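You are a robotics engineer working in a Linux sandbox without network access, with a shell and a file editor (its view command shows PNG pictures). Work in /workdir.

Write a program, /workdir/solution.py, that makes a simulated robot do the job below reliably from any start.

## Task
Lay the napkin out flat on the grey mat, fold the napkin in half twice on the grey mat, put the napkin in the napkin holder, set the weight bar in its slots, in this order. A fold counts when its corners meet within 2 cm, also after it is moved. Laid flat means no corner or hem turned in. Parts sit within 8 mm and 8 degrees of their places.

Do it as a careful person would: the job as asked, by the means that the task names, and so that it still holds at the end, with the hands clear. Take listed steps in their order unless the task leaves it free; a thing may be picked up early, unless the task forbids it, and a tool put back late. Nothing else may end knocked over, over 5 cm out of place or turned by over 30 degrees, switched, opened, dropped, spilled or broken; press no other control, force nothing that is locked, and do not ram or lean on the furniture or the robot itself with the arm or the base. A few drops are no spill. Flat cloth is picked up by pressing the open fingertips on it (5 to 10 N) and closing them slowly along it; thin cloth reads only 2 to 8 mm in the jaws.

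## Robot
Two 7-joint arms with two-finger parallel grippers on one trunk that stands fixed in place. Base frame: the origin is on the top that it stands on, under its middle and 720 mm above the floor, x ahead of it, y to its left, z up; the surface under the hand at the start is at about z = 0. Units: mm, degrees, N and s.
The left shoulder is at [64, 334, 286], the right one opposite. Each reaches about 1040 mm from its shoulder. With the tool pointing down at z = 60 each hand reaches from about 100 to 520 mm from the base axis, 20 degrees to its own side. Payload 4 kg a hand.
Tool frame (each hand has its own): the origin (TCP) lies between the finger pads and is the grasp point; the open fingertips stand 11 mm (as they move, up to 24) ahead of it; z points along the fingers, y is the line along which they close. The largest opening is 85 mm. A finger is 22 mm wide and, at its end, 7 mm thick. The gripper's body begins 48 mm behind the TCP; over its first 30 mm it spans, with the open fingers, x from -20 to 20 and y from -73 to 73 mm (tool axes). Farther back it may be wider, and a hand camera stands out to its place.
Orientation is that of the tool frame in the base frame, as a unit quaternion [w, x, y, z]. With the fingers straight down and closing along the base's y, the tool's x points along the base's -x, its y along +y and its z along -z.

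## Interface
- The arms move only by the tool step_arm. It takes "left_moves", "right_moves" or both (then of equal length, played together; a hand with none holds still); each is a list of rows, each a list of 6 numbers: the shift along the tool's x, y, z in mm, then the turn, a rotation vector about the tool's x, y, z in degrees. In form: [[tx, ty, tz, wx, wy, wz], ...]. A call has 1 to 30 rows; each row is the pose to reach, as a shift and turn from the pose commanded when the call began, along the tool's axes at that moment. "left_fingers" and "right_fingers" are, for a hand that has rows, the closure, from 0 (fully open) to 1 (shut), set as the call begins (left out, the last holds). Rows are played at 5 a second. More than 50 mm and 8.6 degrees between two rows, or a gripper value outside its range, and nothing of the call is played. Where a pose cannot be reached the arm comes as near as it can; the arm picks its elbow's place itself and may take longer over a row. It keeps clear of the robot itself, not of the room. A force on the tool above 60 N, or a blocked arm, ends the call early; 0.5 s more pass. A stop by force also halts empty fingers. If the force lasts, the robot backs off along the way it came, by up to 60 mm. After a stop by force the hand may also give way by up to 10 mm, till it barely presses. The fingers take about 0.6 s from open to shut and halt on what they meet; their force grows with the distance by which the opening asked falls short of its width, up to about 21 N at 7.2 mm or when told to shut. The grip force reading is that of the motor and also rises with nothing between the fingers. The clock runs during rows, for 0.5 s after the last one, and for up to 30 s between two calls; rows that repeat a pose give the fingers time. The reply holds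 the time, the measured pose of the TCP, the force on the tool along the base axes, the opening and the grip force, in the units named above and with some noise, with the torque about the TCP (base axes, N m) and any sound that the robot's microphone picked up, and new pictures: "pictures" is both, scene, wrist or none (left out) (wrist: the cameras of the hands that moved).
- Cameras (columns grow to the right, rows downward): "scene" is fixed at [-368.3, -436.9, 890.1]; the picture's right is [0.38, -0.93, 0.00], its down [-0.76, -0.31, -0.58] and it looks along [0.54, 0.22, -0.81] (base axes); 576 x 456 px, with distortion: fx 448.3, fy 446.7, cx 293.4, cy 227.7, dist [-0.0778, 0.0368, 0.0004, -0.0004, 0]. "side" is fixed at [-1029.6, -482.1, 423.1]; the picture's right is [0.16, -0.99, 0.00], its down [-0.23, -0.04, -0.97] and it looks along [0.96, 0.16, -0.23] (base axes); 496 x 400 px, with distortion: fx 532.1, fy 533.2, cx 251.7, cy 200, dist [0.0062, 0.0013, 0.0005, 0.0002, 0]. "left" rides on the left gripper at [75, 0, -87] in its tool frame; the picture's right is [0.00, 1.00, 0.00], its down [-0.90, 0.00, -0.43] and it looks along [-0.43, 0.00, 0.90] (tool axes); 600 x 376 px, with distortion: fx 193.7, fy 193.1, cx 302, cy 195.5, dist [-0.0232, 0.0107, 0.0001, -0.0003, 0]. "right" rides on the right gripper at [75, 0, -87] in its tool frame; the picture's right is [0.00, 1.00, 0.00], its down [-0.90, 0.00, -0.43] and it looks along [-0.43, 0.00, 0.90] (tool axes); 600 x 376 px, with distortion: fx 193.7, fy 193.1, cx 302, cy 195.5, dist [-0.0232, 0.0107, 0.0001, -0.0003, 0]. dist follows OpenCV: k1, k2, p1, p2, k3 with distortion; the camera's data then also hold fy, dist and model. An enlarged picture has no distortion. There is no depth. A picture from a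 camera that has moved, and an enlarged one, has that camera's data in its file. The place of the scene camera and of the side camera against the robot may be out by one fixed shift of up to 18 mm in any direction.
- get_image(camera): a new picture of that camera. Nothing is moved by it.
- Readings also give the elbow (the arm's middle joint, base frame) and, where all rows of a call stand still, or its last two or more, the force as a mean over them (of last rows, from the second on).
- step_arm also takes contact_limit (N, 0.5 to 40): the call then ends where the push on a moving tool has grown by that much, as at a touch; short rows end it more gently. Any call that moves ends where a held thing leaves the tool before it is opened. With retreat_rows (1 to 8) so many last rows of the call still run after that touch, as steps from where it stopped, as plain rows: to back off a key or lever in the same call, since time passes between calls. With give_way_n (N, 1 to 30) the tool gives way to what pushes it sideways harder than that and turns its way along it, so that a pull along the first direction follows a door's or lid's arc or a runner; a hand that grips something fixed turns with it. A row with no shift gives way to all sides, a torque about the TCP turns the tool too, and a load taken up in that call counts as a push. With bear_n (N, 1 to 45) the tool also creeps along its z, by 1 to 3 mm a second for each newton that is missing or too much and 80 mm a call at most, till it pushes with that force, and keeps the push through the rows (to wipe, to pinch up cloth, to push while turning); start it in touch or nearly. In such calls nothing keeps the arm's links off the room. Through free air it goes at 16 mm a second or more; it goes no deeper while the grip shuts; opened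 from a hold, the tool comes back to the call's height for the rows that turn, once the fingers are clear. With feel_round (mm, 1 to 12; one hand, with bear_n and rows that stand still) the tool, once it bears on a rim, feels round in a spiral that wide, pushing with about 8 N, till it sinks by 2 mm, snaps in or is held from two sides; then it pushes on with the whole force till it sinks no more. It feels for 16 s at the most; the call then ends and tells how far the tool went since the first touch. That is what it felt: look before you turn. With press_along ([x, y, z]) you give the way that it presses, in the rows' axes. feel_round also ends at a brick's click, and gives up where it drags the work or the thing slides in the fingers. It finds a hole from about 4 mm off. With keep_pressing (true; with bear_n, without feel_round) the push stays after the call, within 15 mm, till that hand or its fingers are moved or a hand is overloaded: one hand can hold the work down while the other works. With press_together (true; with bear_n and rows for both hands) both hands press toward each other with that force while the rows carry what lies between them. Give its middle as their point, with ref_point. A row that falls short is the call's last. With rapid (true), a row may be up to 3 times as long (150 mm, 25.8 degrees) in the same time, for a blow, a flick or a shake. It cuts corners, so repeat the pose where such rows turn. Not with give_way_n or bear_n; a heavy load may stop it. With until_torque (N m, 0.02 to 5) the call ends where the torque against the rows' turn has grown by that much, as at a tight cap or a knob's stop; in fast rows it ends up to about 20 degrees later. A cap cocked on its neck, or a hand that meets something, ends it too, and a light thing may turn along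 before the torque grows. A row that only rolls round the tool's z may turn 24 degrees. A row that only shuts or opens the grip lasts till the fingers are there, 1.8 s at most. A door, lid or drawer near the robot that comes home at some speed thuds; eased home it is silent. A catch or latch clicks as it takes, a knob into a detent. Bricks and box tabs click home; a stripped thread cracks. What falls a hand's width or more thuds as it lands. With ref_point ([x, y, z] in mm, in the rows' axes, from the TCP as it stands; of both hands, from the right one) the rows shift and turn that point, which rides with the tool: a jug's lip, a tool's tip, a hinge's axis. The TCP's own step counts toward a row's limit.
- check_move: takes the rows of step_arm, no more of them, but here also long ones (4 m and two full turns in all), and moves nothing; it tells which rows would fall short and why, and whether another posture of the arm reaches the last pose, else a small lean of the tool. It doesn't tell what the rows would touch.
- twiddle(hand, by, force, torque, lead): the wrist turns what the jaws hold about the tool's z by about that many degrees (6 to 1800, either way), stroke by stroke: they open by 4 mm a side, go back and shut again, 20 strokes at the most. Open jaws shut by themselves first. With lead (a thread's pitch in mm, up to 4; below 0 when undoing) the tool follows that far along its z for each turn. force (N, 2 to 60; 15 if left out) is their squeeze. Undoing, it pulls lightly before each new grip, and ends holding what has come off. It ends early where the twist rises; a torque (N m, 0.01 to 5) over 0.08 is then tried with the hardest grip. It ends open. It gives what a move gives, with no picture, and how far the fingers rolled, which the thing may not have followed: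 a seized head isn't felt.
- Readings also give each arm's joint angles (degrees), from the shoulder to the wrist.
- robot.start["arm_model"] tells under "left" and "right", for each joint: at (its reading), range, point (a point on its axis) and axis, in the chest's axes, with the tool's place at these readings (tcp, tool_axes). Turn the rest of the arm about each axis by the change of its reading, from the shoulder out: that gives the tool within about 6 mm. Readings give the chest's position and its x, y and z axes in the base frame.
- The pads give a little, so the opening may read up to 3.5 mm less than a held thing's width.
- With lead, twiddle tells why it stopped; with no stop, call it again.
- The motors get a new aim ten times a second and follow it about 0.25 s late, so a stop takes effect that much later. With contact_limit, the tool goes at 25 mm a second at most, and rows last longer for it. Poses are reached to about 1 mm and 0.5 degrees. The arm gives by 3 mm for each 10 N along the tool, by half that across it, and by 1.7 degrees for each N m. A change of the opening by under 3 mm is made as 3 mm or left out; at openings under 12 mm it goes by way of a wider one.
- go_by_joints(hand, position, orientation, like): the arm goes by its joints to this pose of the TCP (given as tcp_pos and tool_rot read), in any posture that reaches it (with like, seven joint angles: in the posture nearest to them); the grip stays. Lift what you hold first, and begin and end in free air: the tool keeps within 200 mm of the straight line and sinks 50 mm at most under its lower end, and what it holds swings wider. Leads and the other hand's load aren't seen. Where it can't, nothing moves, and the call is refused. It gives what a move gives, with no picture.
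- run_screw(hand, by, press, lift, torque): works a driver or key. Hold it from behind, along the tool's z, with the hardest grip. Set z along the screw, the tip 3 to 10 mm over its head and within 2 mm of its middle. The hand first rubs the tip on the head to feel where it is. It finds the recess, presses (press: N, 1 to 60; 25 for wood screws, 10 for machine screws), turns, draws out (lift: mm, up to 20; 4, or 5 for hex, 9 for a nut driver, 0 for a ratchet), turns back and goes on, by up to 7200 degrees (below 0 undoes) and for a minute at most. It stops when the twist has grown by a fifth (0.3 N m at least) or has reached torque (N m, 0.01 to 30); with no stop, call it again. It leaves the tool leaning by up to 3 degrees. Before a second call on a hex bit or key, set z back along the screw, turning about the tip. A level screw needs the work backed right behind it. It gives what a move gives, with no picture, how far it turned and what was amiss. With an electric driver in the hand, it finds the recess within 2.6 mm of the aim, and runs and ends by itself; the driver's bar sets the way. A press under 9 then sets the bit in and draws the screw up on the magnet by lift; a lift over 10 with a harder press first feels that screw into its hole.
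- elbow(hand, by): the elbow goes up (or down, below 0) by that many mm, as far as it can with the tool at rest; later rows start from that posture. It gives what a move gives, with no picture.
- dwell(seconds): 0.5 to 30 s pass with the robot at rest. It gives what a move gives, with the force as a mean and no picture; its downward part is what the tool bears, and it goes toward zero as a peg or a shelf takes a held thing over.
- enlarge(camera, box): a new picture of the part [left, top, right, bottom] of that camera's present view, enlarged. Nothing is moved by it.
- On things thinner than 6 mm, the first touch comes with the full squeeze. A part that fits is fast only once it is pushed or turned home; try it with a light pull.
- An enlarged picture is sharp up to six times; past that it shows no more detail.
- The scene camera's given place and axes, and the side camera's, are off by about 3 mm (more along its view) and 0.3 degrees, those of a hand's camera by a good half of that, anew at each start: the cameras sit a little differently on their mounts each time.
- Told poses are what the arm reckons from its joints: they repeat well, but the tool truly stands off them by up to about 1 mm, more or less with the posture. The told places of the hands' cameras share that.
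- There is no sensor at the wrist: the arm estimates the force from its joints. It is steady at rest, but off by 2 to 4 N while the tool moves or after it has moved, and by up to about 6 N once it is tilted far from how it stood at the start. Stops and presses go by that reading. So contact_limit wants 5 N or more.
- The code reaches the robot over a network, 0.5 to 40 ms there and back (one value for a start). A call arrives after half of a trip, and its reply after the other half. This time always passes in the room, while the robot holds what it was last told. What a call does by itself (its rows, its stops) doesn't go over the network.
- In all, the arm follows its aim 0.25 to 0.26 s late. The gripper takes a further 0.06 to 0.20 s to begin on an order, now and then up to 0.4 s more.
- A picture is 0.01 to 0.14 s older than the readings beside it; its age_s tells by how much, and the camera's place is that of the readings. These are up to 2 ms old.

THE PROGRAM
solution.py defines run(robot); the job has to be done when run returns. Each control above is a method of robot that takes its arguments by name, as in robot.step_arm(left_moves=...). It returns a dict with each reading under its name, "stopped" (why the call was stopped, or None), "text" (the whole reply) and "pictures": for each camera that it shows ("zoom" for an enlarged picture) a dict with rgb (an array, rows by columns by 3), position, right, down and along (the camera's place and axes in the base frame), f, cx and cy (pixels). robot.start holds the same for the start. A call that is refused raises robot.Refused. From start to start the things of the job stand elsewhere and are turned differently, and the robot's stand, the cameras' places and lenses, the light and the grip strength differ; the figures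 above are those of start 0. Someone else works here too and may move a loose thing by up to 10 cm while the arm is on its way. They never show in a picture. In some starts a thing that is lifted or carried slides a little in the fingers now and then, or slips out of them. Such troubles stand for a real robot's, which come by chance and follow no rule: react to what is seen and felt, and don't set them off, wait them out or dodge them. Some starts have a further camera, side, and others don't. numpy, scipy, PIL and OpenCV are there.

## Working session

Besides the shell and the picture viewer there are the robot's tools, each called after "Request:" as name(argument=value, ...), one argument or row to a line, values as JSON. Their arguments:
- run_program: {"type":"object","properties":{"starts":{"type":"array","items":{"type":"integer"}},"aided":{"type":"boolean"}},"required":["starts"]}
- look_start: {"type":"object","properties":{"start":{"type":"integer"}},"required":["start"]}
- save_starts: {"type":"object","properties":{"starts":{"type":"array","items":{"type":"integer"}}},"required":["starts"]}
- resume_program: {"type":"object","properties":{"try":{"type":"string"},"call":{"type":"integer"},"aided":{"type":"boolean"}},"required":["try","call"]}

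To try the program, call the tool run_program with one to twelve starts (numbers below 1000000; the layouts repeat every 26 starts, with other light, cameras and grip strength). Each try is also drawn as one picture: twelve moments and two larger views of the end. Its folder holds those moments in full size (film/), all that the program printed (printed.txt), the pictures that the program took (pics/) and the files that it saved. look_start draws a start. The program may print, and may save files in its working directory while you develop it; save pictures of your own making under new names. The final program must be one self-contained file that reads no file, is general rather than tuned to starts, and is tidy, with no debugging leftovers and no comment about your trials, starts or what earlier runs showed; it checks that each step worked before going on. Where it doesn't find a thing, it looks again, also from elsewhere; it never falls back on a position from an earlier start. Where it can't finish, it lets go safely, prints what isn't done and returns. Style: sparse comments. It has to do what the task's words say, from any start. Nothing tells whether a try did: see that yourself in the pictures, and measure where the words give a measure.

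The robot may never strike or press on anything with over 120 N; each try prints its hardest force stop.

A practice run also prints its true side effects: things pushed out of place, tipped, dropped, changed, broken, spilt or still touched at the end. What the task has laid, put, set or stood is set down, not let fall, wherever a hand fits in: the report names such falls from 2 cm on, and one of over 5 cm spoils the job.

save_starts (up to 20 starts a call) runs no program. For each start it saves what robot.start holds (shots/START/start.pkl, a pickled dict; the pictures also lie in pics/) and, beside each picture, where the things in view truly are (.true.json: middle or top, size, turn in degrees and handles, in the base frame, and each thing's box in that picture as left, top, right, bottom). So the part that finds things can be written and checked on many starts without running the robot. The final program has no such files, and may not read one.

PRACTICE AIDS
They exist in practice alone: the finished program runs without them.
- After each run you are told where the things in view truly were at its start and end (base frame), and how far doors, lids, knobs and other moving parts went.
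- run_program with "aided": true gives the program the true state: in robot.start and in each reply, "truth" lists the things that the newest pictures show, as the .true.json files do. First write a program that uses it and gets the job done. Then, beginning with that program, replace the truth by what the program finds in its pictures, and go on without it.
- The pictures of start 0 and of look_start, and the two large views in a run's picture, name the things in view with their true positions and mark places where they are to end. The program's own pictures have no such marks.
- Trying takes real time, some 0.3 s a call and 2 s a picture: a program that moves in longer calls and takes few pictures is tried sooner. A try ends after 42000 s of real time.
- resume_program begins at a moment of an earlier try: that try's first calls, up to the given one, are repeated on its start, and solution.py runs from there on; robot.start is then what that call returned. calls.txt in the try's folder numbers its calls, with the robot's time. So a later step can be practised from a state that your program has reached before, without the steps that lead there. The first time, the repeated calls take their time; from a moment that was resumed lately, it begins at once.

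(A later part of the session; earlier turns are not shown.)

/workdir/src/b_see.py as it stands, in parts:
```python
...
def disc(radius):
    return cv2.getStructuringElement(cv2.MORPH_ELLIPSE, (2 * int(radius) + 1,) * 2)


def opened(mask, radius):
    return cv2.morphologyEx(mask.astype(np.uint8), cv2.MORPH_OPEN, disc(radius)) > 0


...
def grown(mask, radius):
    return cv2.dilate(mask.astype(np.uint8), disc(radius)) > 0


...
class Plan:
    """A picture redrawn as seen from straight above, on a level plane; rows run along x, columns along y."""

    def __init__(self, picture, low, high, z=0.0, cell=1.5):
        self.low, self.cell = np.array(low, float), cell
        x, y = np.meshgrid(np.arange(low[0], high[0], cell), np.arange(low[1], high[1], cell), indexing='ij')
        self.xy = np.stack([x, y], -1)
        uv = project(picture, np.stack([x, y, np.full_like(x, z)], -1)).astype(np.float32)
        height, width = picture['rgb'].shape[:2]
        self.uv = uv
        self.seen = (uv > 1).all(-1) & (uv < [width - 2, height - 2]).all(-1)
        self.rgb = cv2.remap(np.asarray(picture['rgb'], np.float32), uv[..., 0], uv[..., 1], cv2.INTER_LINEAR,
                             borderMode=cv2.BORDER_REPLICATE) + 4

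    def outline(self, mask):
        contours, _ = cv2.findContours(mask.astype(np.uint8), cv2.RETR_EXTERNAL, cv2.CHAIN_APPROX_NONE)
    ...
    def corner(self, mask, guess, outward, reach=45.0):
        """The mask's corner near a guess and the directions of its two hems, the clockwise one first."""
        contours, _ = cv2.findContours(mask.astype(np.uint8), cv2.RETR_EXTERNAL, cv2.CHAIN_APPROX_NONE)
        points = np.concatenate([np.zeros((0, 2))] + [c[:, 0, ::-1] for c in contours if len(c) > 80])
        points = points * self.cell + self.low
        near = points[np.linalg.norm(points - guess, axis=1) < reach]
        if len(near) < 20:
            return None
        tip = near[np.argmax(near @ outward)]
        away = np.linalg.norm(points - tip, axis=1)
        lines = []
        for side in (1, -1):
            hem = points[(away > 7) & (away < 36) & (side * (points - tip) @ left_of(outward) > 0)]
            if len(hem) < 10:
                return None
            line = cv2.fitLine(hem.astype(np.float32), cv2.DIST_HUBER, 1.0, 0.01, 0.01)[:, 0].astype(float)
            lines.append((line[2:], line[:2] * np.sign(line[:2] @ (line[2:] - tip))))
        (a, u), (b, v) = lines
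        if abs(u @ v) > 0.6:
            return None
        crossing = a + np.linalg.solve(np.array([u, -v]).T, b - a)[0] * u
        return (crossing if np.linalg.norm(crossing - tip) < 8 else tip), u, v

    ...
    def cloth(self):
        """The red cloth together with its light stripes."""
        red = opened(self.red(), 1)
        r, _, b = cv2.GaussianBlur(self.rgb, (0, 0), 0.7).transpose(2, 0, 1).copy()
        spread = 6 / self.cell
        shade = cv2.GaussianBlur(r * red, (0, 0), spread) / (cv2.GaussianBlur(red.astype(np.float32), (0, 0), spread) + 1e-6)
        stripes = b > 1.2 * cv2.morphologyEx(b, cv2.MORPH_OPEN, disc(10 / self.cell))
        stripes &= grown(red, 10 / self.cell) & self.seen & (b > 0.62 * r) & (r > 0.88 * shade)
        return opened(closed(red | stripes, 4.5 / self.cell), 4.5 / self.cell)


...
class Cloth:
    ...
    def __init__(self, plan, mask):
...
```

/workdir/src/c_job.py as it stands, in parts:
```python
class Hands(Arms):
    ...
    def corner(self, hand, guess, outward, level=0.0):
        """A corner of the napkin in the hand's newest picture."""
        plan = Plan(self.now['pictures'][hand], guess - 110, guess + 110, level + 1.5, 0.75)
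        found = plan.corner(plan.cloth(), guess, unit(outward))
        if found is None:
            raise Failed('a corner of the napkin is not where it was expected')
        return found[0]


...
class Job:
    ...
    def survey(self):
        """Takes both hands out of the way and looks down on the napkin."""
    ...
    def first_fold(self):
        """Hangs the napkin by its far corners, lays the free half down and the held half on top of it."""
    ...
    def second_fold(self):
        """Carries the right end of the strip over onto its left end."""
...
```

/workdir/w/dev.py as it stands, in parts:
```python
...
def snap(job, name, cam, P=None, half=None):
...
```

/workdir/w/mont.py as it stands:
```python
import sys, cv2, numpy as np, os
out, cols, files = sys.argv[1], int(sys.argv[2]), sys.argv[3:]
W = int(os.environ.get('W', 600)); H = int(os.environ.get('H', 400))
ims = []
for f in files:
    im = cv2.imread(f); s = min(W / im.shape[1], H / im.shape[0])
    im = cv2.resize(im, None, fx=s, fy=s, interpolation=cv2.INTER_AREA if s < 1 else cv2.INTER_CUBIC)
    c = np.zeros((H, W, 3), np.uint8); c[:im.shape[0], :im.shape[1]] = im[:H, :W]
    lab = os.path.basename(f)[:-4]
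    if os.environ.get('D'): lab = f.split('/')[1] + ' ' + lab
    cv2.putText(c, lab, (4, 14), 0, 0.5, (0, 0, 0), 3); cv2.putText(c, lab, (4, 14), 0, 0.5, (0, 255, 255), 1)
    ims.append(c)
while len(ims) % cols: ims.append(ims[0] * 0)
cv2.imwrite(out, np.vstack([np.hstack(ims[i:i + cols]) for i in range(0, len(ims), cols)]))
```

```bash
cd /workdir; cat mk.sh; cat w/dev.py; cat brief.sh; cat show.sh; cat w/e1.py; ls; ls runs | tail -20
```

```text
cd /workdir
if [ -n "$1" ]; then cat src/*.py w/dev.py > solution.py; [ -f "$1" ] && cat "$1" >> solution.py; else cat src/*.py > solution.py; fi
python3 -m py_compile solution.py && wc -l solution.py


import sys, time, pickle
T0 = time.time(); LOG = open('log.txt', 'w'); NPIC = [0]
def log(*a): print(*a, file=LOG, flush=True)
def nap(r):
    for t in r.get('truth') or []:
        if t['name'] == 'napkin': return t
def brief(r, tag=''):
    s = '%-16s t%.1f r%.0f ' % (tag, r['time'], time.time() - T0)
    for h in HANDS:
        w, x, y, z = r[h + '_tool_rot']; R = Rotation.from_quat([x, y, z, w]).as_matrix()
        s += '%s%s F%s w%.1f ' % (h[0], np.round(np.array(r[h + '_tcp_pos']) + 24 * R[:, 2]).astype(int).tolist(), np.round(r[h + '_wrist_force']).astype(int).tolist(), r[h + '_grip_width'])
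    s = s.replace(', ', ',')
    t = nap(r)
    if t: s += '| %s %s %s' % (str(np.array(t['own_corners']).astype(int).tolist()).replace(' ', ''), t['lies_open'], t['top_z'])
    if r.get('stopped'): s += ' STOP ' + r['stopped'][:70]
    log(s)
_step = Arms.step
def step(self, rows, opening=None, **o):
    f = sys._getframe(1)
    while f.f_code.co_name in ('move', 'stay', 'shift', 'step', 'glide'): f = f.f_back
    ok = _step(self, rows, opening, **o)
    brief(self.now, '%s:%d' % (f.f_code.co_name[:11], len(next(iter(rows.values())))))
    if 'short' in self.now['text'] and not self.now['stopped']: log('    TEXT', [l for l in self.now['text'].split('\n') if 'short' in l][0][:200])
    if f.f_code.co_name == 'pinch' and PT: log('    TEXT', self.now['text'].replace('\n', ' | ')[:PT])
    return ok
PT = 0
Arms.step = step
def save(name, rgb):
    NPIC[0] += 1
    cv2.imwrite('s%02d_%s.png' % (NPIC[0], name), np.ascontiguousarray(np.clip(rgb, 0, 255).astype(np.uint8)[..., ::-1]))
def draw(P, c=None, marks=()):
    im = np.clip(P.rgb, 0, 255).astype(np.uint8).copy()
    px = lambda p: tuple(int(round(v)) for v in ((np.array(p[:2]) - P.low) / P.cell)[::-1])
    if c is not None:
        for p in c.outline: im[px(p)[::-1]] = (0, 255, 0)
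        for i, p in enumerate(c.corners): cv2.circle(im, px(p), 3 + i, (0, 0, 255), 1)
    for p in marks: cv2.drawMarker(im, px(p), (255, 255, 0), 0, 8)
    return im[::-1, ::-1]
_survey = Job.survey
def survey(self, *a, **k):
    c = _survey(self, *a, **k)
    if c is not None:
        log('   SEEN area %.3f' % (c.area / SIDE ** 2), 'corners', c.corners.round().astype(int).tolist(), 'len', c.lengths.round().tolist(), 'square', c.square.round().astype(int).tolist())
    save('survey', draw(self.plan, c))
    return c
Job.survey = survey
_CAMS = {}
def snap(job, name, cam, P=None, half=None):
    r = job.robot
    if P is None: return save(name, r.get_image(camera=cam)['pictures'][cam]['rgb'])
    if cam in HANDS or cam not in _CAMS:
        try: _CAMS[cam] = r.get_image(camera=cam)['pictures'][cam]
        except Exception: return
    c = _CAMS[cam]
    u, v = project(c, np.array(P, float)); s = half * c['f'] / np.linalg.norm(np.array(P) - c['position'])
    H, W = c['rgb'].shape[:2]; k = H / W
    save(name, r.enlarge(camera=cam, box=[int(max(0, u - s)), int(max(0, v - s * k)), int(min(W, u + s)), int(min(H, v + s * k))])['pictures']['zoom']['rgb'])
_corner = Plan.corner
def corner(self, mask, guess, outward, *a, **k):
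    r = _corner(self, mask, guess, outward, *a, **k)
    log('   CORNER', np.round(guess), None if r is None else (r[0].round(1).tolist(), round(heading(r[1])), round(heading(r[2]))))
    im = draw(self, None, [] if r is None else [r[0]]).copy(); e = (mask & ~(cv2.erode(mask.astype(np.uint8), disc(1)) > 0))[::-1, ::-1]; im[e] = (0, 255, 0)
    c = (np.array(im.shape[:2]) - (np.array(guess) - self.low) / self.cell).astype(int); h = int(90 / self.cell)
    save('corner', im[max(0, c[0] - h):c[0] + h, max(0, c[1] - h):c[1] + h])
    return r
Plan.corner = corner
_locate = locate
def locate(picture, feature, boxes, z, low, high, yaws):
    r = _locate(picture, feature, boxes, z, low, high, yaws)
    name = [k for k in ('MAT', 'HOLDER', 'BAR', 'BAR_END', 'KNOB') if globals()[k] is boxes][0]
    log('   LOCATE %s z%.0f score %.2f %s %.2f' % (name, z, r[0], r[1].round(1), r[2]))
    if name != 'MAT' and PICS_LOCATE:
        s = 40 if name in ('BAR_END', 'KNOB') else 170
        P = Plan(picture, r[1] - s, r[1] + s, z, s / 170)
        u = direction(r[2])
        save(name, draw(P, None, [r[1] + (o + i * a) * u + j * b * left_of(u) for o, a, b in boxes for i in (1, -1) for j in (1, -1)]))
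    return r
PICS_LOCATE = True
_nih = Job.napkin_in_holder
def nih(self):
    c = _nih(self); t = nap(self.hands.now)
    log('   TRAY middle', c.middle().round(1), 'turn %.1f' % heading(c.far), 'len', c.lengths.round().tolist(), 'truth', t and t['centre'])
    save('tray', draw(self.plan, c)); return c
Job.napkin_in_holder = nih
# usage: brief.sh N : short logs + montage of the last N runs
cd /workdir; ds=$(ls -d runs/* | tail -$1); for d in $ds; do echo $d; grep -v "${G:-^press}" $d/log.txt | sed -E 's/ t[0-9.]+ r[0-9]+ l\[[^]]*\] F\[[^]]*\] w[0-9.]+//' | cut -c1-150; done
W=${W:-400} H=${H:-300} python3 w/mont.py w/m0.png ${2:-4} $(for d in $ds; do ls $d/s[0-9]*.png; done)
# usage: show.sh [cols] : log + montage of the last run
cd /workdir; d=$(ls -d runs/* | tail -1); echo $d; grep -v "${G:-^press}" $d/log.txt | cut -c1-${C:-175}; W=${W:-500} H=${H:-400} python3 w/mont.py w/m0.png ${1:-3} $d/s[0-9]*.png
def run(robot):
    job=Job(robot)
    job.hands.move({'right':[((200,-600,200),tool(45))]})
    job.find_holder()
    job.tidy()
    job.set_bar()
    log(job.bar_in_slots())
    snap(job,'end','scene',(100,-580,10),200)
    log([t for t in job.hands.now['truth'] if 'bar' in t['name']])
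__pycache__
brief.sh
mk.sh
pics
runs
shots
show.sh
solution.py
src
start0
w
043_start12
044_start12
045_start12
046_start12
047_start12
048_start12
049_start12
050_start12
051_start12
052_start12
053_start12
054_start12
055_start12
056_start12
057_start12
058_start12
059_start12
060_start12
061_start12
062_start12
```

View /workdir/w/m0.png

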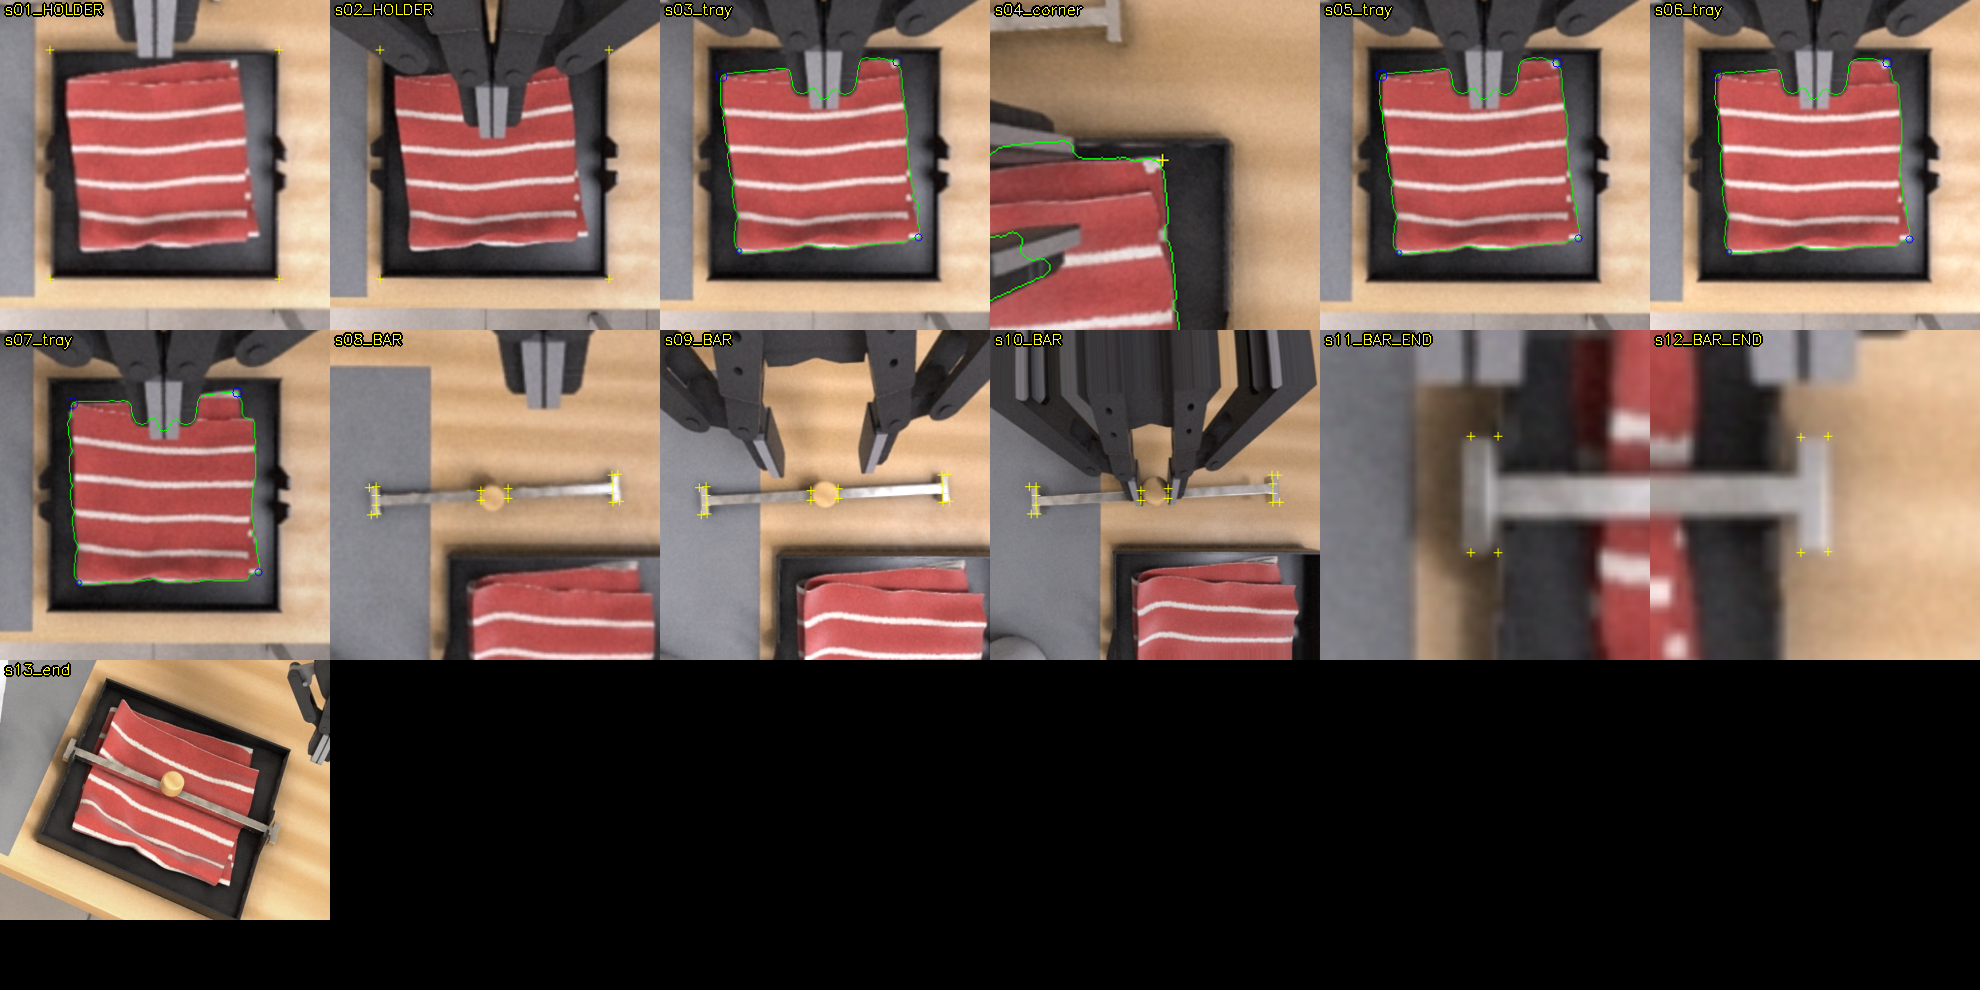

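```bash
cd /workdir; ls runs/062_start12 runs/062_start12/film; cat runs/062_start12/log.txt | cut -c1-200; cat shots/12/pics/000_scene.true.json | head -80
```

```text
runs/062_start12:
calls.txt
film
film.png
log.txt
pics
printed.txt
s01_HOLDER.png
s02_HOLDER.png
s03_tray.png
s04_corner.png
s05_tray.png
s06_tray.png
s07_tray.png
s08_BAR.png
s09_BAR.png
s10_BAR.png
s11_BAR_END.png
s12_BAR_END.png
s13_end.png
solution.py

runs/062_start12/film:
00_145s.png
01_154s.png
02_154s.png
03_163s.png
04_172s.png
05_172s.png
06_182s.png
07_182s.png
08_193s.png
09_201s.png
10_201s.png
11_201s.png
run:6            t146.8 r1 l[399,250,301] F[0,1,0] w42.4 r[200,-600,201] F[-1,1,1] w50.4 | [[209,-657,5],[190,-657,16],[207,-648,7],[207,-654,6]] 0.25 35.0
look:7           t148.8 r3 l[399,250,301] F[0,1,0] w42.4 r[191,-570,268] F[-2,-2,-2] w0.0 | [[209,-657,5],[190,-657,16],[207,-648,7],[207,-654,6]] 0.25 35.0
   LOCATE HOLDER z20 score 0.52 [  99.9 -579.3] 0.00
look:3           t150.3 r4 l[399,250,301] F[0,1,0] w42.4 r[120,-580,168] F[-1,-3,-1] w0.0 | [[209,-657,5],[190,-657,16],[207,-648,7],[207,-654,6]] 0.25 35.0
   LOCATE HOLDER z20 score 0.45 [  99.7 -580.3] 0.00
look:1           t151.2 r6 l[399,249,301] F[0,1,0] w42.4 r[146,-580,197] F[0,-2,-2] w0.0 | [[209,-657,5],[190,-657,16],[207,-648,7],[207,-654,6]] 0.25 35.0
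   TRAY middle [ 103.4 -574.6] turn 5.3 len [186.0, 182.0, 182.0, 181.0] truth [106.0, -577.0, 8.0]
hover:13         t154.4 r8 l[399,250,301] F[0,1,0] w42.4 r[194,-644,75] F[-2,0,1] w22.0 | [[209,-657,5],[190,-657,16],[207,-648,7],[207,-654,6]] 0.25 35.0
   CORNER [ 206. -655.] ([208.1, -659.7], 88, -175)
one_finger:1     t155.3 r8 l[399,250,301] F[0,1,0] w42.4 r[197,-647,45] F[0,-2,0] w22.0 | [[209,-657,5],[190,-657,16],[207,-648,7],[207,-654,6]] 0.25 35.0
press:2          t156.2 r9 l[399,250,301] F[0,1,0] w42.4 r[199,-648,17] F[1,5,25] w22.8 | [[209,-657,5],[190,-657,16],[207,-648,7],[207,-654,6]] 0.25 35.0
press:2          t157.1 r11 l[399,250,301] F[0,1,0] w42.4 r[198,-648,18] F[0,1,9] w22.0 | [[209,-657,5],[190,-657,16],[207,-648,7],[207,-654,6]] 0.25 35.0
one_finger:1     t158.3 r13 l[399,250,301] F[0,1,0] w42.4 r[201,-648,18] F[-2,2,10] w13.6 | [[209,-657,5],[190,-657,16],[207,-648,7],[207,-654,6]] 0.25 35.0
one_finger:1     t159.5 r14 l[399,250,301] F[0,1,0] w42.4 r[206,-647,19] F[0,1,11] w7.2 | [[209,-657,5],[190,-657,16],[207,-648,7],[207,-654,6]] 0.25 35.0
rise:1           t160.2 r15 l[399,250,301] F[0,1,0] w42.4 r[205,-646,30] F[0,-1,0] w7.6 | [[209,-657,5],[190,-656,16],[207,-648,7],[207,-654,6]] 0.25 35.0
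tuck:2           t161.2 r15 l[399,250,301] F[0,1,0] w42.4 r[203,-654,33] F[1,0,1] w0.0 | [[209,-657,5],[190,-656,16],[207,-648,7],[207,-654,6]] 0.25 35.0
press:2          t162.1 r17 l[399,250,301] F[0,1,0] w42.4 r[202,-653,8] F[-1,2,0] w0.0 | [[209,-657,5],[191,-656,16],[207,-648,6],[207,-654,6]] 0.25 35.0
press:2          t163.0 r19 l[399,250,301] F[0,1,0] w42.4 r[203,-654,6] F[-2,2,10] w0.0 | [[209,-657,4],[191,-657,14],[207,-648,5],[207,-654,5]] 0.25 35.0
rise:2           t163.9 r21 l[399,250,301] F[0,1,0] w42.4 r[202,-653,71] F[0,-1,0] w0.0 | [[209,-657,5],[190,-657,16],[207,-648,7],[207,-654,6]] 0.25 35.0
look:13          t167.1 r24 l[399,250,301] F[0,1,0] w42.4 r[147,-581,198] F[1,-1,0] w0.0 | [[209,-657,5],[190,-657,16],[207,-648,7],[207,-654,6]] 0.25 35.0
   TRAY middle [ 102.7 -574.1] turn 5.2 len [186.0, 182.0, 181.0, 184.0] truth [106.0, -577.0, 8.0]
hover:3          t169.0 r25 l[399,250,301] F[0,1,-1] w42.4 r[103,-573,75] F[1,-1,-1] w84.8 | [[209,-657,5],[190,-657,16],[207,-648,7],[207,-654,6]] 0.25 35.0
press:3          t170.1 r26 l[399,250,301] F[0,1,-1] w42.4 r[102,-575,2] F[1,-2,0] w84.8 | [[209,-657,5],[191,-657,16],[207,-648,7],[207,-654,6]] 0.25 35.0
press:2          t171.0 r30 l[399,250,301] F[0,1,-1] w42.4 r[101,-575,-1] F[2,-2,3] w85.2 | [[209,-657,5],[190,-657,16],[207,-648,7],[207,-654,6]] 0.25 35.0
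press:2          t171.9 r33 l[399,250,301] F[0,1,-1] w42.4 r[101,-575,-1] F[4,-1,7] w85.6 | [[209,-657,5],[190,-657,16],[207,-648,7],[207,-654,6]] 0.25 35.0
drag:1           t172.6 r37 l[399,250,301] F[0,1,-1] w42.4 r[99,-579,-2] F[1,1,6] w86.0 | [[209,-657,5],[183,-664,15],[207,-649,7],[207,-655,6]] 0.26 35.0
drag:2           t173.5 r39 l[399,250,301] F[0,1,-1] w42.4 r[129,-580,60] F[0,1,-1] w84.8 | [[209,-657,5],[184,-664,15],[207,-649,7],[207,-655,6]] 0.26 35.0
look:4           t174.8 r40 l[399,250,301] F[0,0,-1] w42.4 r[146,-580,198] F[1,-2,-1] w0.0 | [[209,-657,5],[184,-664,15],[207,-649,7],[207,-655,6]] 0.26 35.0
   TRAY middle [ 102.3 -577.1] turn 4.5 len [186.0, 183.0, 176.0, 182.0] truth [106.0, -578.0, 8.0]
hover:3          t176.0 r42 l[399,250,301] F[-1,1,-1] w42.4 r[101,-576,75] F[0,-2,1] w85.2 | [[209,-657,5],[184,-664,15],[207,-649,7],[207,-655,6]] 0.26 35.0
press:3          t177.1 r43 l[399,250,301] F[-1,1,-1] w42.4 r[102,-577,2] F[1,-1,0] w85.2 | [[209,-657,5],[184,-665,15],[207,-649,7],[207,-655,6]] 0.26 35.0
press:2          t178.0 r46 l[399,250,301] F[-1,1,-1] w42.4 r[102,-577,-1] F[2,-1,3] w85.2 | [[209,-657,5],[184,-665,15],[207,-649,7],[207,-655,6]] 0.26 34.0
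press:2          t178.9 r49 l[399,250,301] F[-1,1,-1] w42.4 r[102,-577,-1] F[2,0,6] w85.6 | [[209,-657,5],[184,-665,14],[207,-649,7],[207,-655,6]] 0.26 34.0
drag:1           t179.6 r52 l[399,250,301] F[-1,1,-1] w42.4 r[99,-579,-1] F[0,2,6] w85.6 | [[209,-657,5],[176,-670,15],[201,-654,7],[206,-655,6]] 0.26 34.0
drag:2           t180.6 r55 l[399,250,301] F[-1,1,-1] w42.4 r[128,-580,59] F[-1,-1,-2] w85.2 | [[209,-657,5],[178,-671,14],[201,-654,7],[206,-655,6]] 0.26 34.0
look:4           t181.9 r56 l[399,250,301] F[0,1,-1] w42.4 r[146,-580,198] F[0,-2,0] w0.0 | [[209,-657,5],[178,-671,14],[201,-654,7],[206,-655,6]] 0.26 34.0
   TRAY middle [ 100.3 -578.8] turn 3.5 len [185.0, 186.0, 170.0, 185.0] truth [105.0, -579.0, 8.0]
look:5           t184.2 r58 l[399,250,301] F[0,1,-1] w42.4 r[350,-561,248] F[-1,-2,-1] w0.0 | [[209,-657,5],[178,-671,14],[201,-654,7],[206,-655,6]] 0.26 34.0
   LOCATE BAR z10 score 0.25 [ 278.3 -508.9] 93.00
set_bar:5        t187.0 r61 l[399,250,301] F[0,1,-1] w42.4 r[295,-508,81] F[2,0,0] w49.6 | [[209,-657,5],[178,-671,14],[201,-654,7],[206,-655,6]] 0.26 34.0
   LOCATE BAR z10 score 0.33 [ 278.1 -509.1] 93.00
set_bar:4        t188.5 r62 l[399,250,301] F[0,1,-1] w42.4 r[274,-510,16] F[1,0,0] w49.6 | [[209,-657,5],[178,-671,14],[201,-654,7],[206,-655,6]] 0.26 34.0
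set_bar:1        t189.6 r63 l[399,250,301] F[0,1,-1] w42.4 r[274,-510,16] F[1,-1,0] w24.8 | [[209,-657,5],[178,-671,14],[201,-654,7],[206,-655,6]] 0.26 34.0
set_bar:2        t190.5 r64 l[399,250,301] F[0,1,-1] w42.4 r[275,-509,36] F[1,-2,-1] w24.8 | [[209,-657,5],[178,-671,14],[201,-654,7],[206,-655,6]] 0.26 34.0
   LOCATE BAR z30 score 0.35 [ 279.2 -508. ] 92.75
set_bar:10       t193.2 r66 l[399,250,301] F[0,1,-1] w42.4 r[95,-582,65] F[0,-2,-1] w24.8 | [[209,-657,5],[178,-671,14],[201,-654,7],[206,-655,6]] 0.26 34.0
set_bar:6        t195.5 r71 l[399,250,301] F[0,1,-1] w42.4 r[95,-581,34] F[1,-1,0] w24.8 | [[209,-657,5],[178,-671,14],[201,-654,7],[206,-655,6]] 0.26 34.0 STOP stopped in row 6 (right hand): the forc
set_bar:1        t196.4 r72 l[399,250,301] F[0,1,-1] w42.4 r[95,-581,34] F[0,-1,1] w50.0 | [[209,-657,5],[178,-671,14],[201,-654,7],[206,-655,6]] 0.26 34.0
set_bar:3        t197.5 r73 l[399,250,301] F[-1,1,0] w42.4 r[94,-582,126] F[1,-2,-1] w50.0 | [[209,-657,5],[178,-671,14],[201,-654,7],[206,-655,6]] 0.26 34.0
look:4           t198.8 r74 l[399,250,301] F[-1,1,0] w42.4 r[120,-454,167] F[-1,-3,-1] w0.0 | [[209,-657,5],[178,-671,14],[201,-654,7],[206,-655,6]] 0.26 34.0
   LOCATE BAR_END z28 score 0.19 [ 100.  -457.3] 90.00
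look:6           t200.5 r76 l[399,250,301] F[-1,1,0] w42.4 r[121,-706,167] F[1,-1,1] w0.0 | [[209,-657,5],[178,-671,14],[201,-654,7],[206,-655,6]] 0.26 34.0
   LOCATE BAR_END z28 score 0.44 [ 100.  -706.3] 90.25
True
[{'name': 'weight bar', 'centre': [100.0, -581.0, 35.0], 'size': [256.0, 28.0, 34.0], 'yaw': 90.0, 'tilt': 0, 'foot_top_z': [18.0, 52.0]}]
{"time_s": 0.0, "things": [{"name": "napkin", "centre": [193.0, -150.0, 11.0], "corners": [[129.0, 37.0, 1.0], [25.0, -216.0, 1.0], [179.0, -337.0, 4.0], [337.0, -28.0, 1.0]], "top_z": 46.0, "own_corners": [[129.0, 37.0, 1.0], [25.0, -216.0, 1.0], [153.0, -303.0, 2.0], [294.0, -48.0, 3.0]], "lies_open": 0.53, "box": [208, 197, 311, 304]}, {"name": "grey mat", "top": [182.0, -180.0, 0.0], "size": [520.0, 460.0], "yaw": -90.0}, {"name": "napkin holder", "top": [100.0, -580.0, 4.0], "size": [228.0, 228.0], "yaw": -90.0}, {"name": "weight bar", "centre": [278.0, -510.0, 17.0], "size": [256.0, 28.0, 34.0], "yaw": 93.0, "tilt": 0, "foot_top_z": [0.0, 34.0], "box": [363, 250, 460, 291]}, {"name": "napkin holder", "centre": [100.0, -580.0, 21.0], "size": [236.0, 236.0, 42.0], "yaw": -90.0, "tilt": 0, "foot_top_z": [0.0, 42.0], "box": [353, 278, 476, 399]}]}
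```

```bash
cd /workdir
ls runs/014_start*/keep.pkl; cat > w/t_col.py <<'E'
import pickle,glob,numpy as np,cv2,sys
exec(open('src/a_core.py').read()); exec(open('src/b_see.py').read())
for f in sorted(glob.glob('runs/014_start*/keep.pkl')):
    k=pickle.load(open(f,'rb'))
    for n in ('zl','zr'):
        if n not in k: continue
        p=k[n]; p=p.get('pictures',p); p=p.get('zoom',p)
        P=Plan(p,(-40,-440),(720,240),2.0)
        red=opened(P.red(),1); m=P.cloth()
        r,g,b=cv2.GaussianBlur(P.rgb,(0,0),0.7).transpose(2,0,1)
        inner=cv2.erode(m.astype(np.uint8),disc(6))>0
        st=inner&~grown(red,0)
        wood=(P.wood()>0.6)&P.seen&~grown(m,6)
        q=lambda v,k:np.percentile(v[k],(3,50,97)).round(2)
        print(f[5:16],n,'red',q(g/b,red),'stripe',q(g/b,st),'wood',q(g/b,wood))
E
python3 w/t_col.py
```

```text
runs/014_start0/keep.pkl
runs/014_start12/keep.pkl
runs/014_start2/keep.pkl
runs/014_start5/keep.pkl
runs/014_start7/keep.pkl
runs/014_start9/keep.pkl
014_start0/ zl red [1.02 1.09 1.16] stripe [1.04 1.07 1.12] wood [1.29 1.36 1.45]
014_start0/ zr red [1.04 1.09 1.17] stripe [1.06 1.08 1.12] wood [1.06 1.24 1.49]
014_start12 zl red [1.06 1.15 1.26] stripe [1.05 1.14 1.19] wood [1.35 1.44 1.54]
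014_start12 zr red [0.98 1.02 1.09] stripe [0.99 1.01 1.07] wood [0.99 1.04 1.39]
014_start2/ zl red [1.12 1.21 1.29] stripe [1.11 1.17 1.22] wood [1.4  1.49 1.59]
014_start2/ zr red [1.08 1.13 1.22] stripe [1.08 1.1  1.15] wood [1.1  1.39 1.54]
014_start5/ zl red [1.04 1.12 1.18] stripe [1.05 1.1  1.13] wood [1.32 1.39 1.47]
014_start5/ zr red [0.96 0.99 1.03] stripe [0.95 1.   1.02] wood [1.12 1.27 1.35]
014_start7/ zl red [1.11 1.19 1.28] stripe [1.1  1.16 1.22] wood [1.4  1.47 1.57]
014_start7/ zr red [1.08 1.14 1.19] stripe [1.09 1.12 1.17] wood [1.12 1.42 1.56]
014_start9/ zl red [1.1  1.18 1.28] stripe [1.09 1.16 1.22] wood [1.38 1.47 1.57]
014_start9/ zr red [1.08 1.13 1.18] stripe [1.05 1.11 1.14] wood [1.1  1.39 1.55]
```

```bash
cd /workdir; python3 - <<'E'
s=open('src/b_see.py').read()
s=s.replace("""        r, _, b = cv2.GaussianBlur(self.rgb, (0, 0), 0.7).transpose(2, 0, 1).copy()
""","""        if not red.any():
            return red
        r, g, b = cv2.GaussianBlur(self.rgb, (0, 0), 0.7).transpose(2, 0, 1).copy()
""")
s=s.replace("""        stripes &= grown(red, 10 / self.cell) & self.seen & (b > 0.62 * r) & (r > 0.88 * shade)
""","""        stripes &= grown(red, 10 / self.cell) & self.seen & (g / b < 1.09 * np.median((g / b)[red])) & (r > 0.88 * shade)
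""")
s=s.replace("""    def __init__(self, picture, low, high, z=0.0, cell=1.5):""","""    def __init__(self, picture, low, high, z=0.0, cell=1.5, fingers=False):""")
s=s.replace("""        self.uv = uv
        self.seen = (uv > 1).all(-1) & (uv < [width - 2, height - 2]).all(-1)
""","""        self.seen = (uv > 1).all(-1) & (uv < [width - 2, height - 2]).all(-1)
        if fingers:
            u, v = (uv - [picture['cx'], picture['cy']]).transpose(2, 0, 1) / picture['f']
            self.seen &= (v < 0.05) | (np.abs(u) > 0.6 + v)
""")
s=s.replace("""        points = np.concatenate([np.zeros((0, 2))] + [c[:, 0, ::-1] for c in contours if len(c) > 80])
        points = points * self.cell + self.low
""","""        cells = np.concatenate([np.zeros((0, 2), int)] + [c[:, 0, ::-1] for c in contours if len(c) > 80])
        points = cells[~grown(~self.seen, 5 / self.cell)[tuple(cells.T)]] * self.cell + self.low
""")
open('src/b_see.py','w').write(s)
s=open('src/c_job.py').read()
s=s.replace("level + 1.5, 0.75)","level + 1.5, 0.75, fingers=True)")
open('src/c_job.py','w').write(s)
E
cat > w/e1.py <<'E'
def run(robot):
    job=Job(robot)
    c=job.survey()
    job.first_fold()
    c=job.survey()
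    snap(job,'f1','scene',(320,-100,5),260)
    job.second_fold()
    c=job.survey()
    snap(job,'f2','scene',(320,-30,5),160)
E
sh mk.sh w/e1.py
```

```text
819 solution.py
```

Request:
resume_program(
  try="017_start12",
  call=33,
  aided=true,
)

```text
start 12: the program ran to its end; ended at 157 s after 71 calls; force stops 0; side effects: none; picture: runs/063_start12/film.png
truly, at the start (base frame, mm): napkin middle [193.0, -150.0, 11.0], its own corners [[129.0, 37.0, 1.0], [25.0, -216.0, 1.0], [153.0, -303.0, 2.0], [294.0, -48.0, 3.0]], 53% lying open; grey mat top [182.0, -180.0, 0.0], turned -90.0 degrees; napkin holder top [100.0, -580.0, 4.0], turned -90.0 degrees; weight bar middle [278.0, -510.0, 17.0], turned 93.0 degrees; napkin holder middle [100.0, -580.0, 21.0], turned -90.0 degrees
truly, at the end (base frame, mm): napkin middle [309.0, -34.0, 5.0], its own corners [[406.0, 60.0, 1.0], [352.0, -94.0, 12.0], [403.0, 57.0, 11.0], [403.0, 59.0, 2.0]], 26% lying open; grey mat top [182.0, -180.0, 0.0], turned -90.0 degrees; napkin holder top [100.0, -580.0, 4.0], turned -90.0 degrees; weight bar middle [278.0, -510.0, 17.0], turned 93.0 degrees; napkin holder middle [100.0, -580.0, 21.0], turned -90.0 degrees
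```

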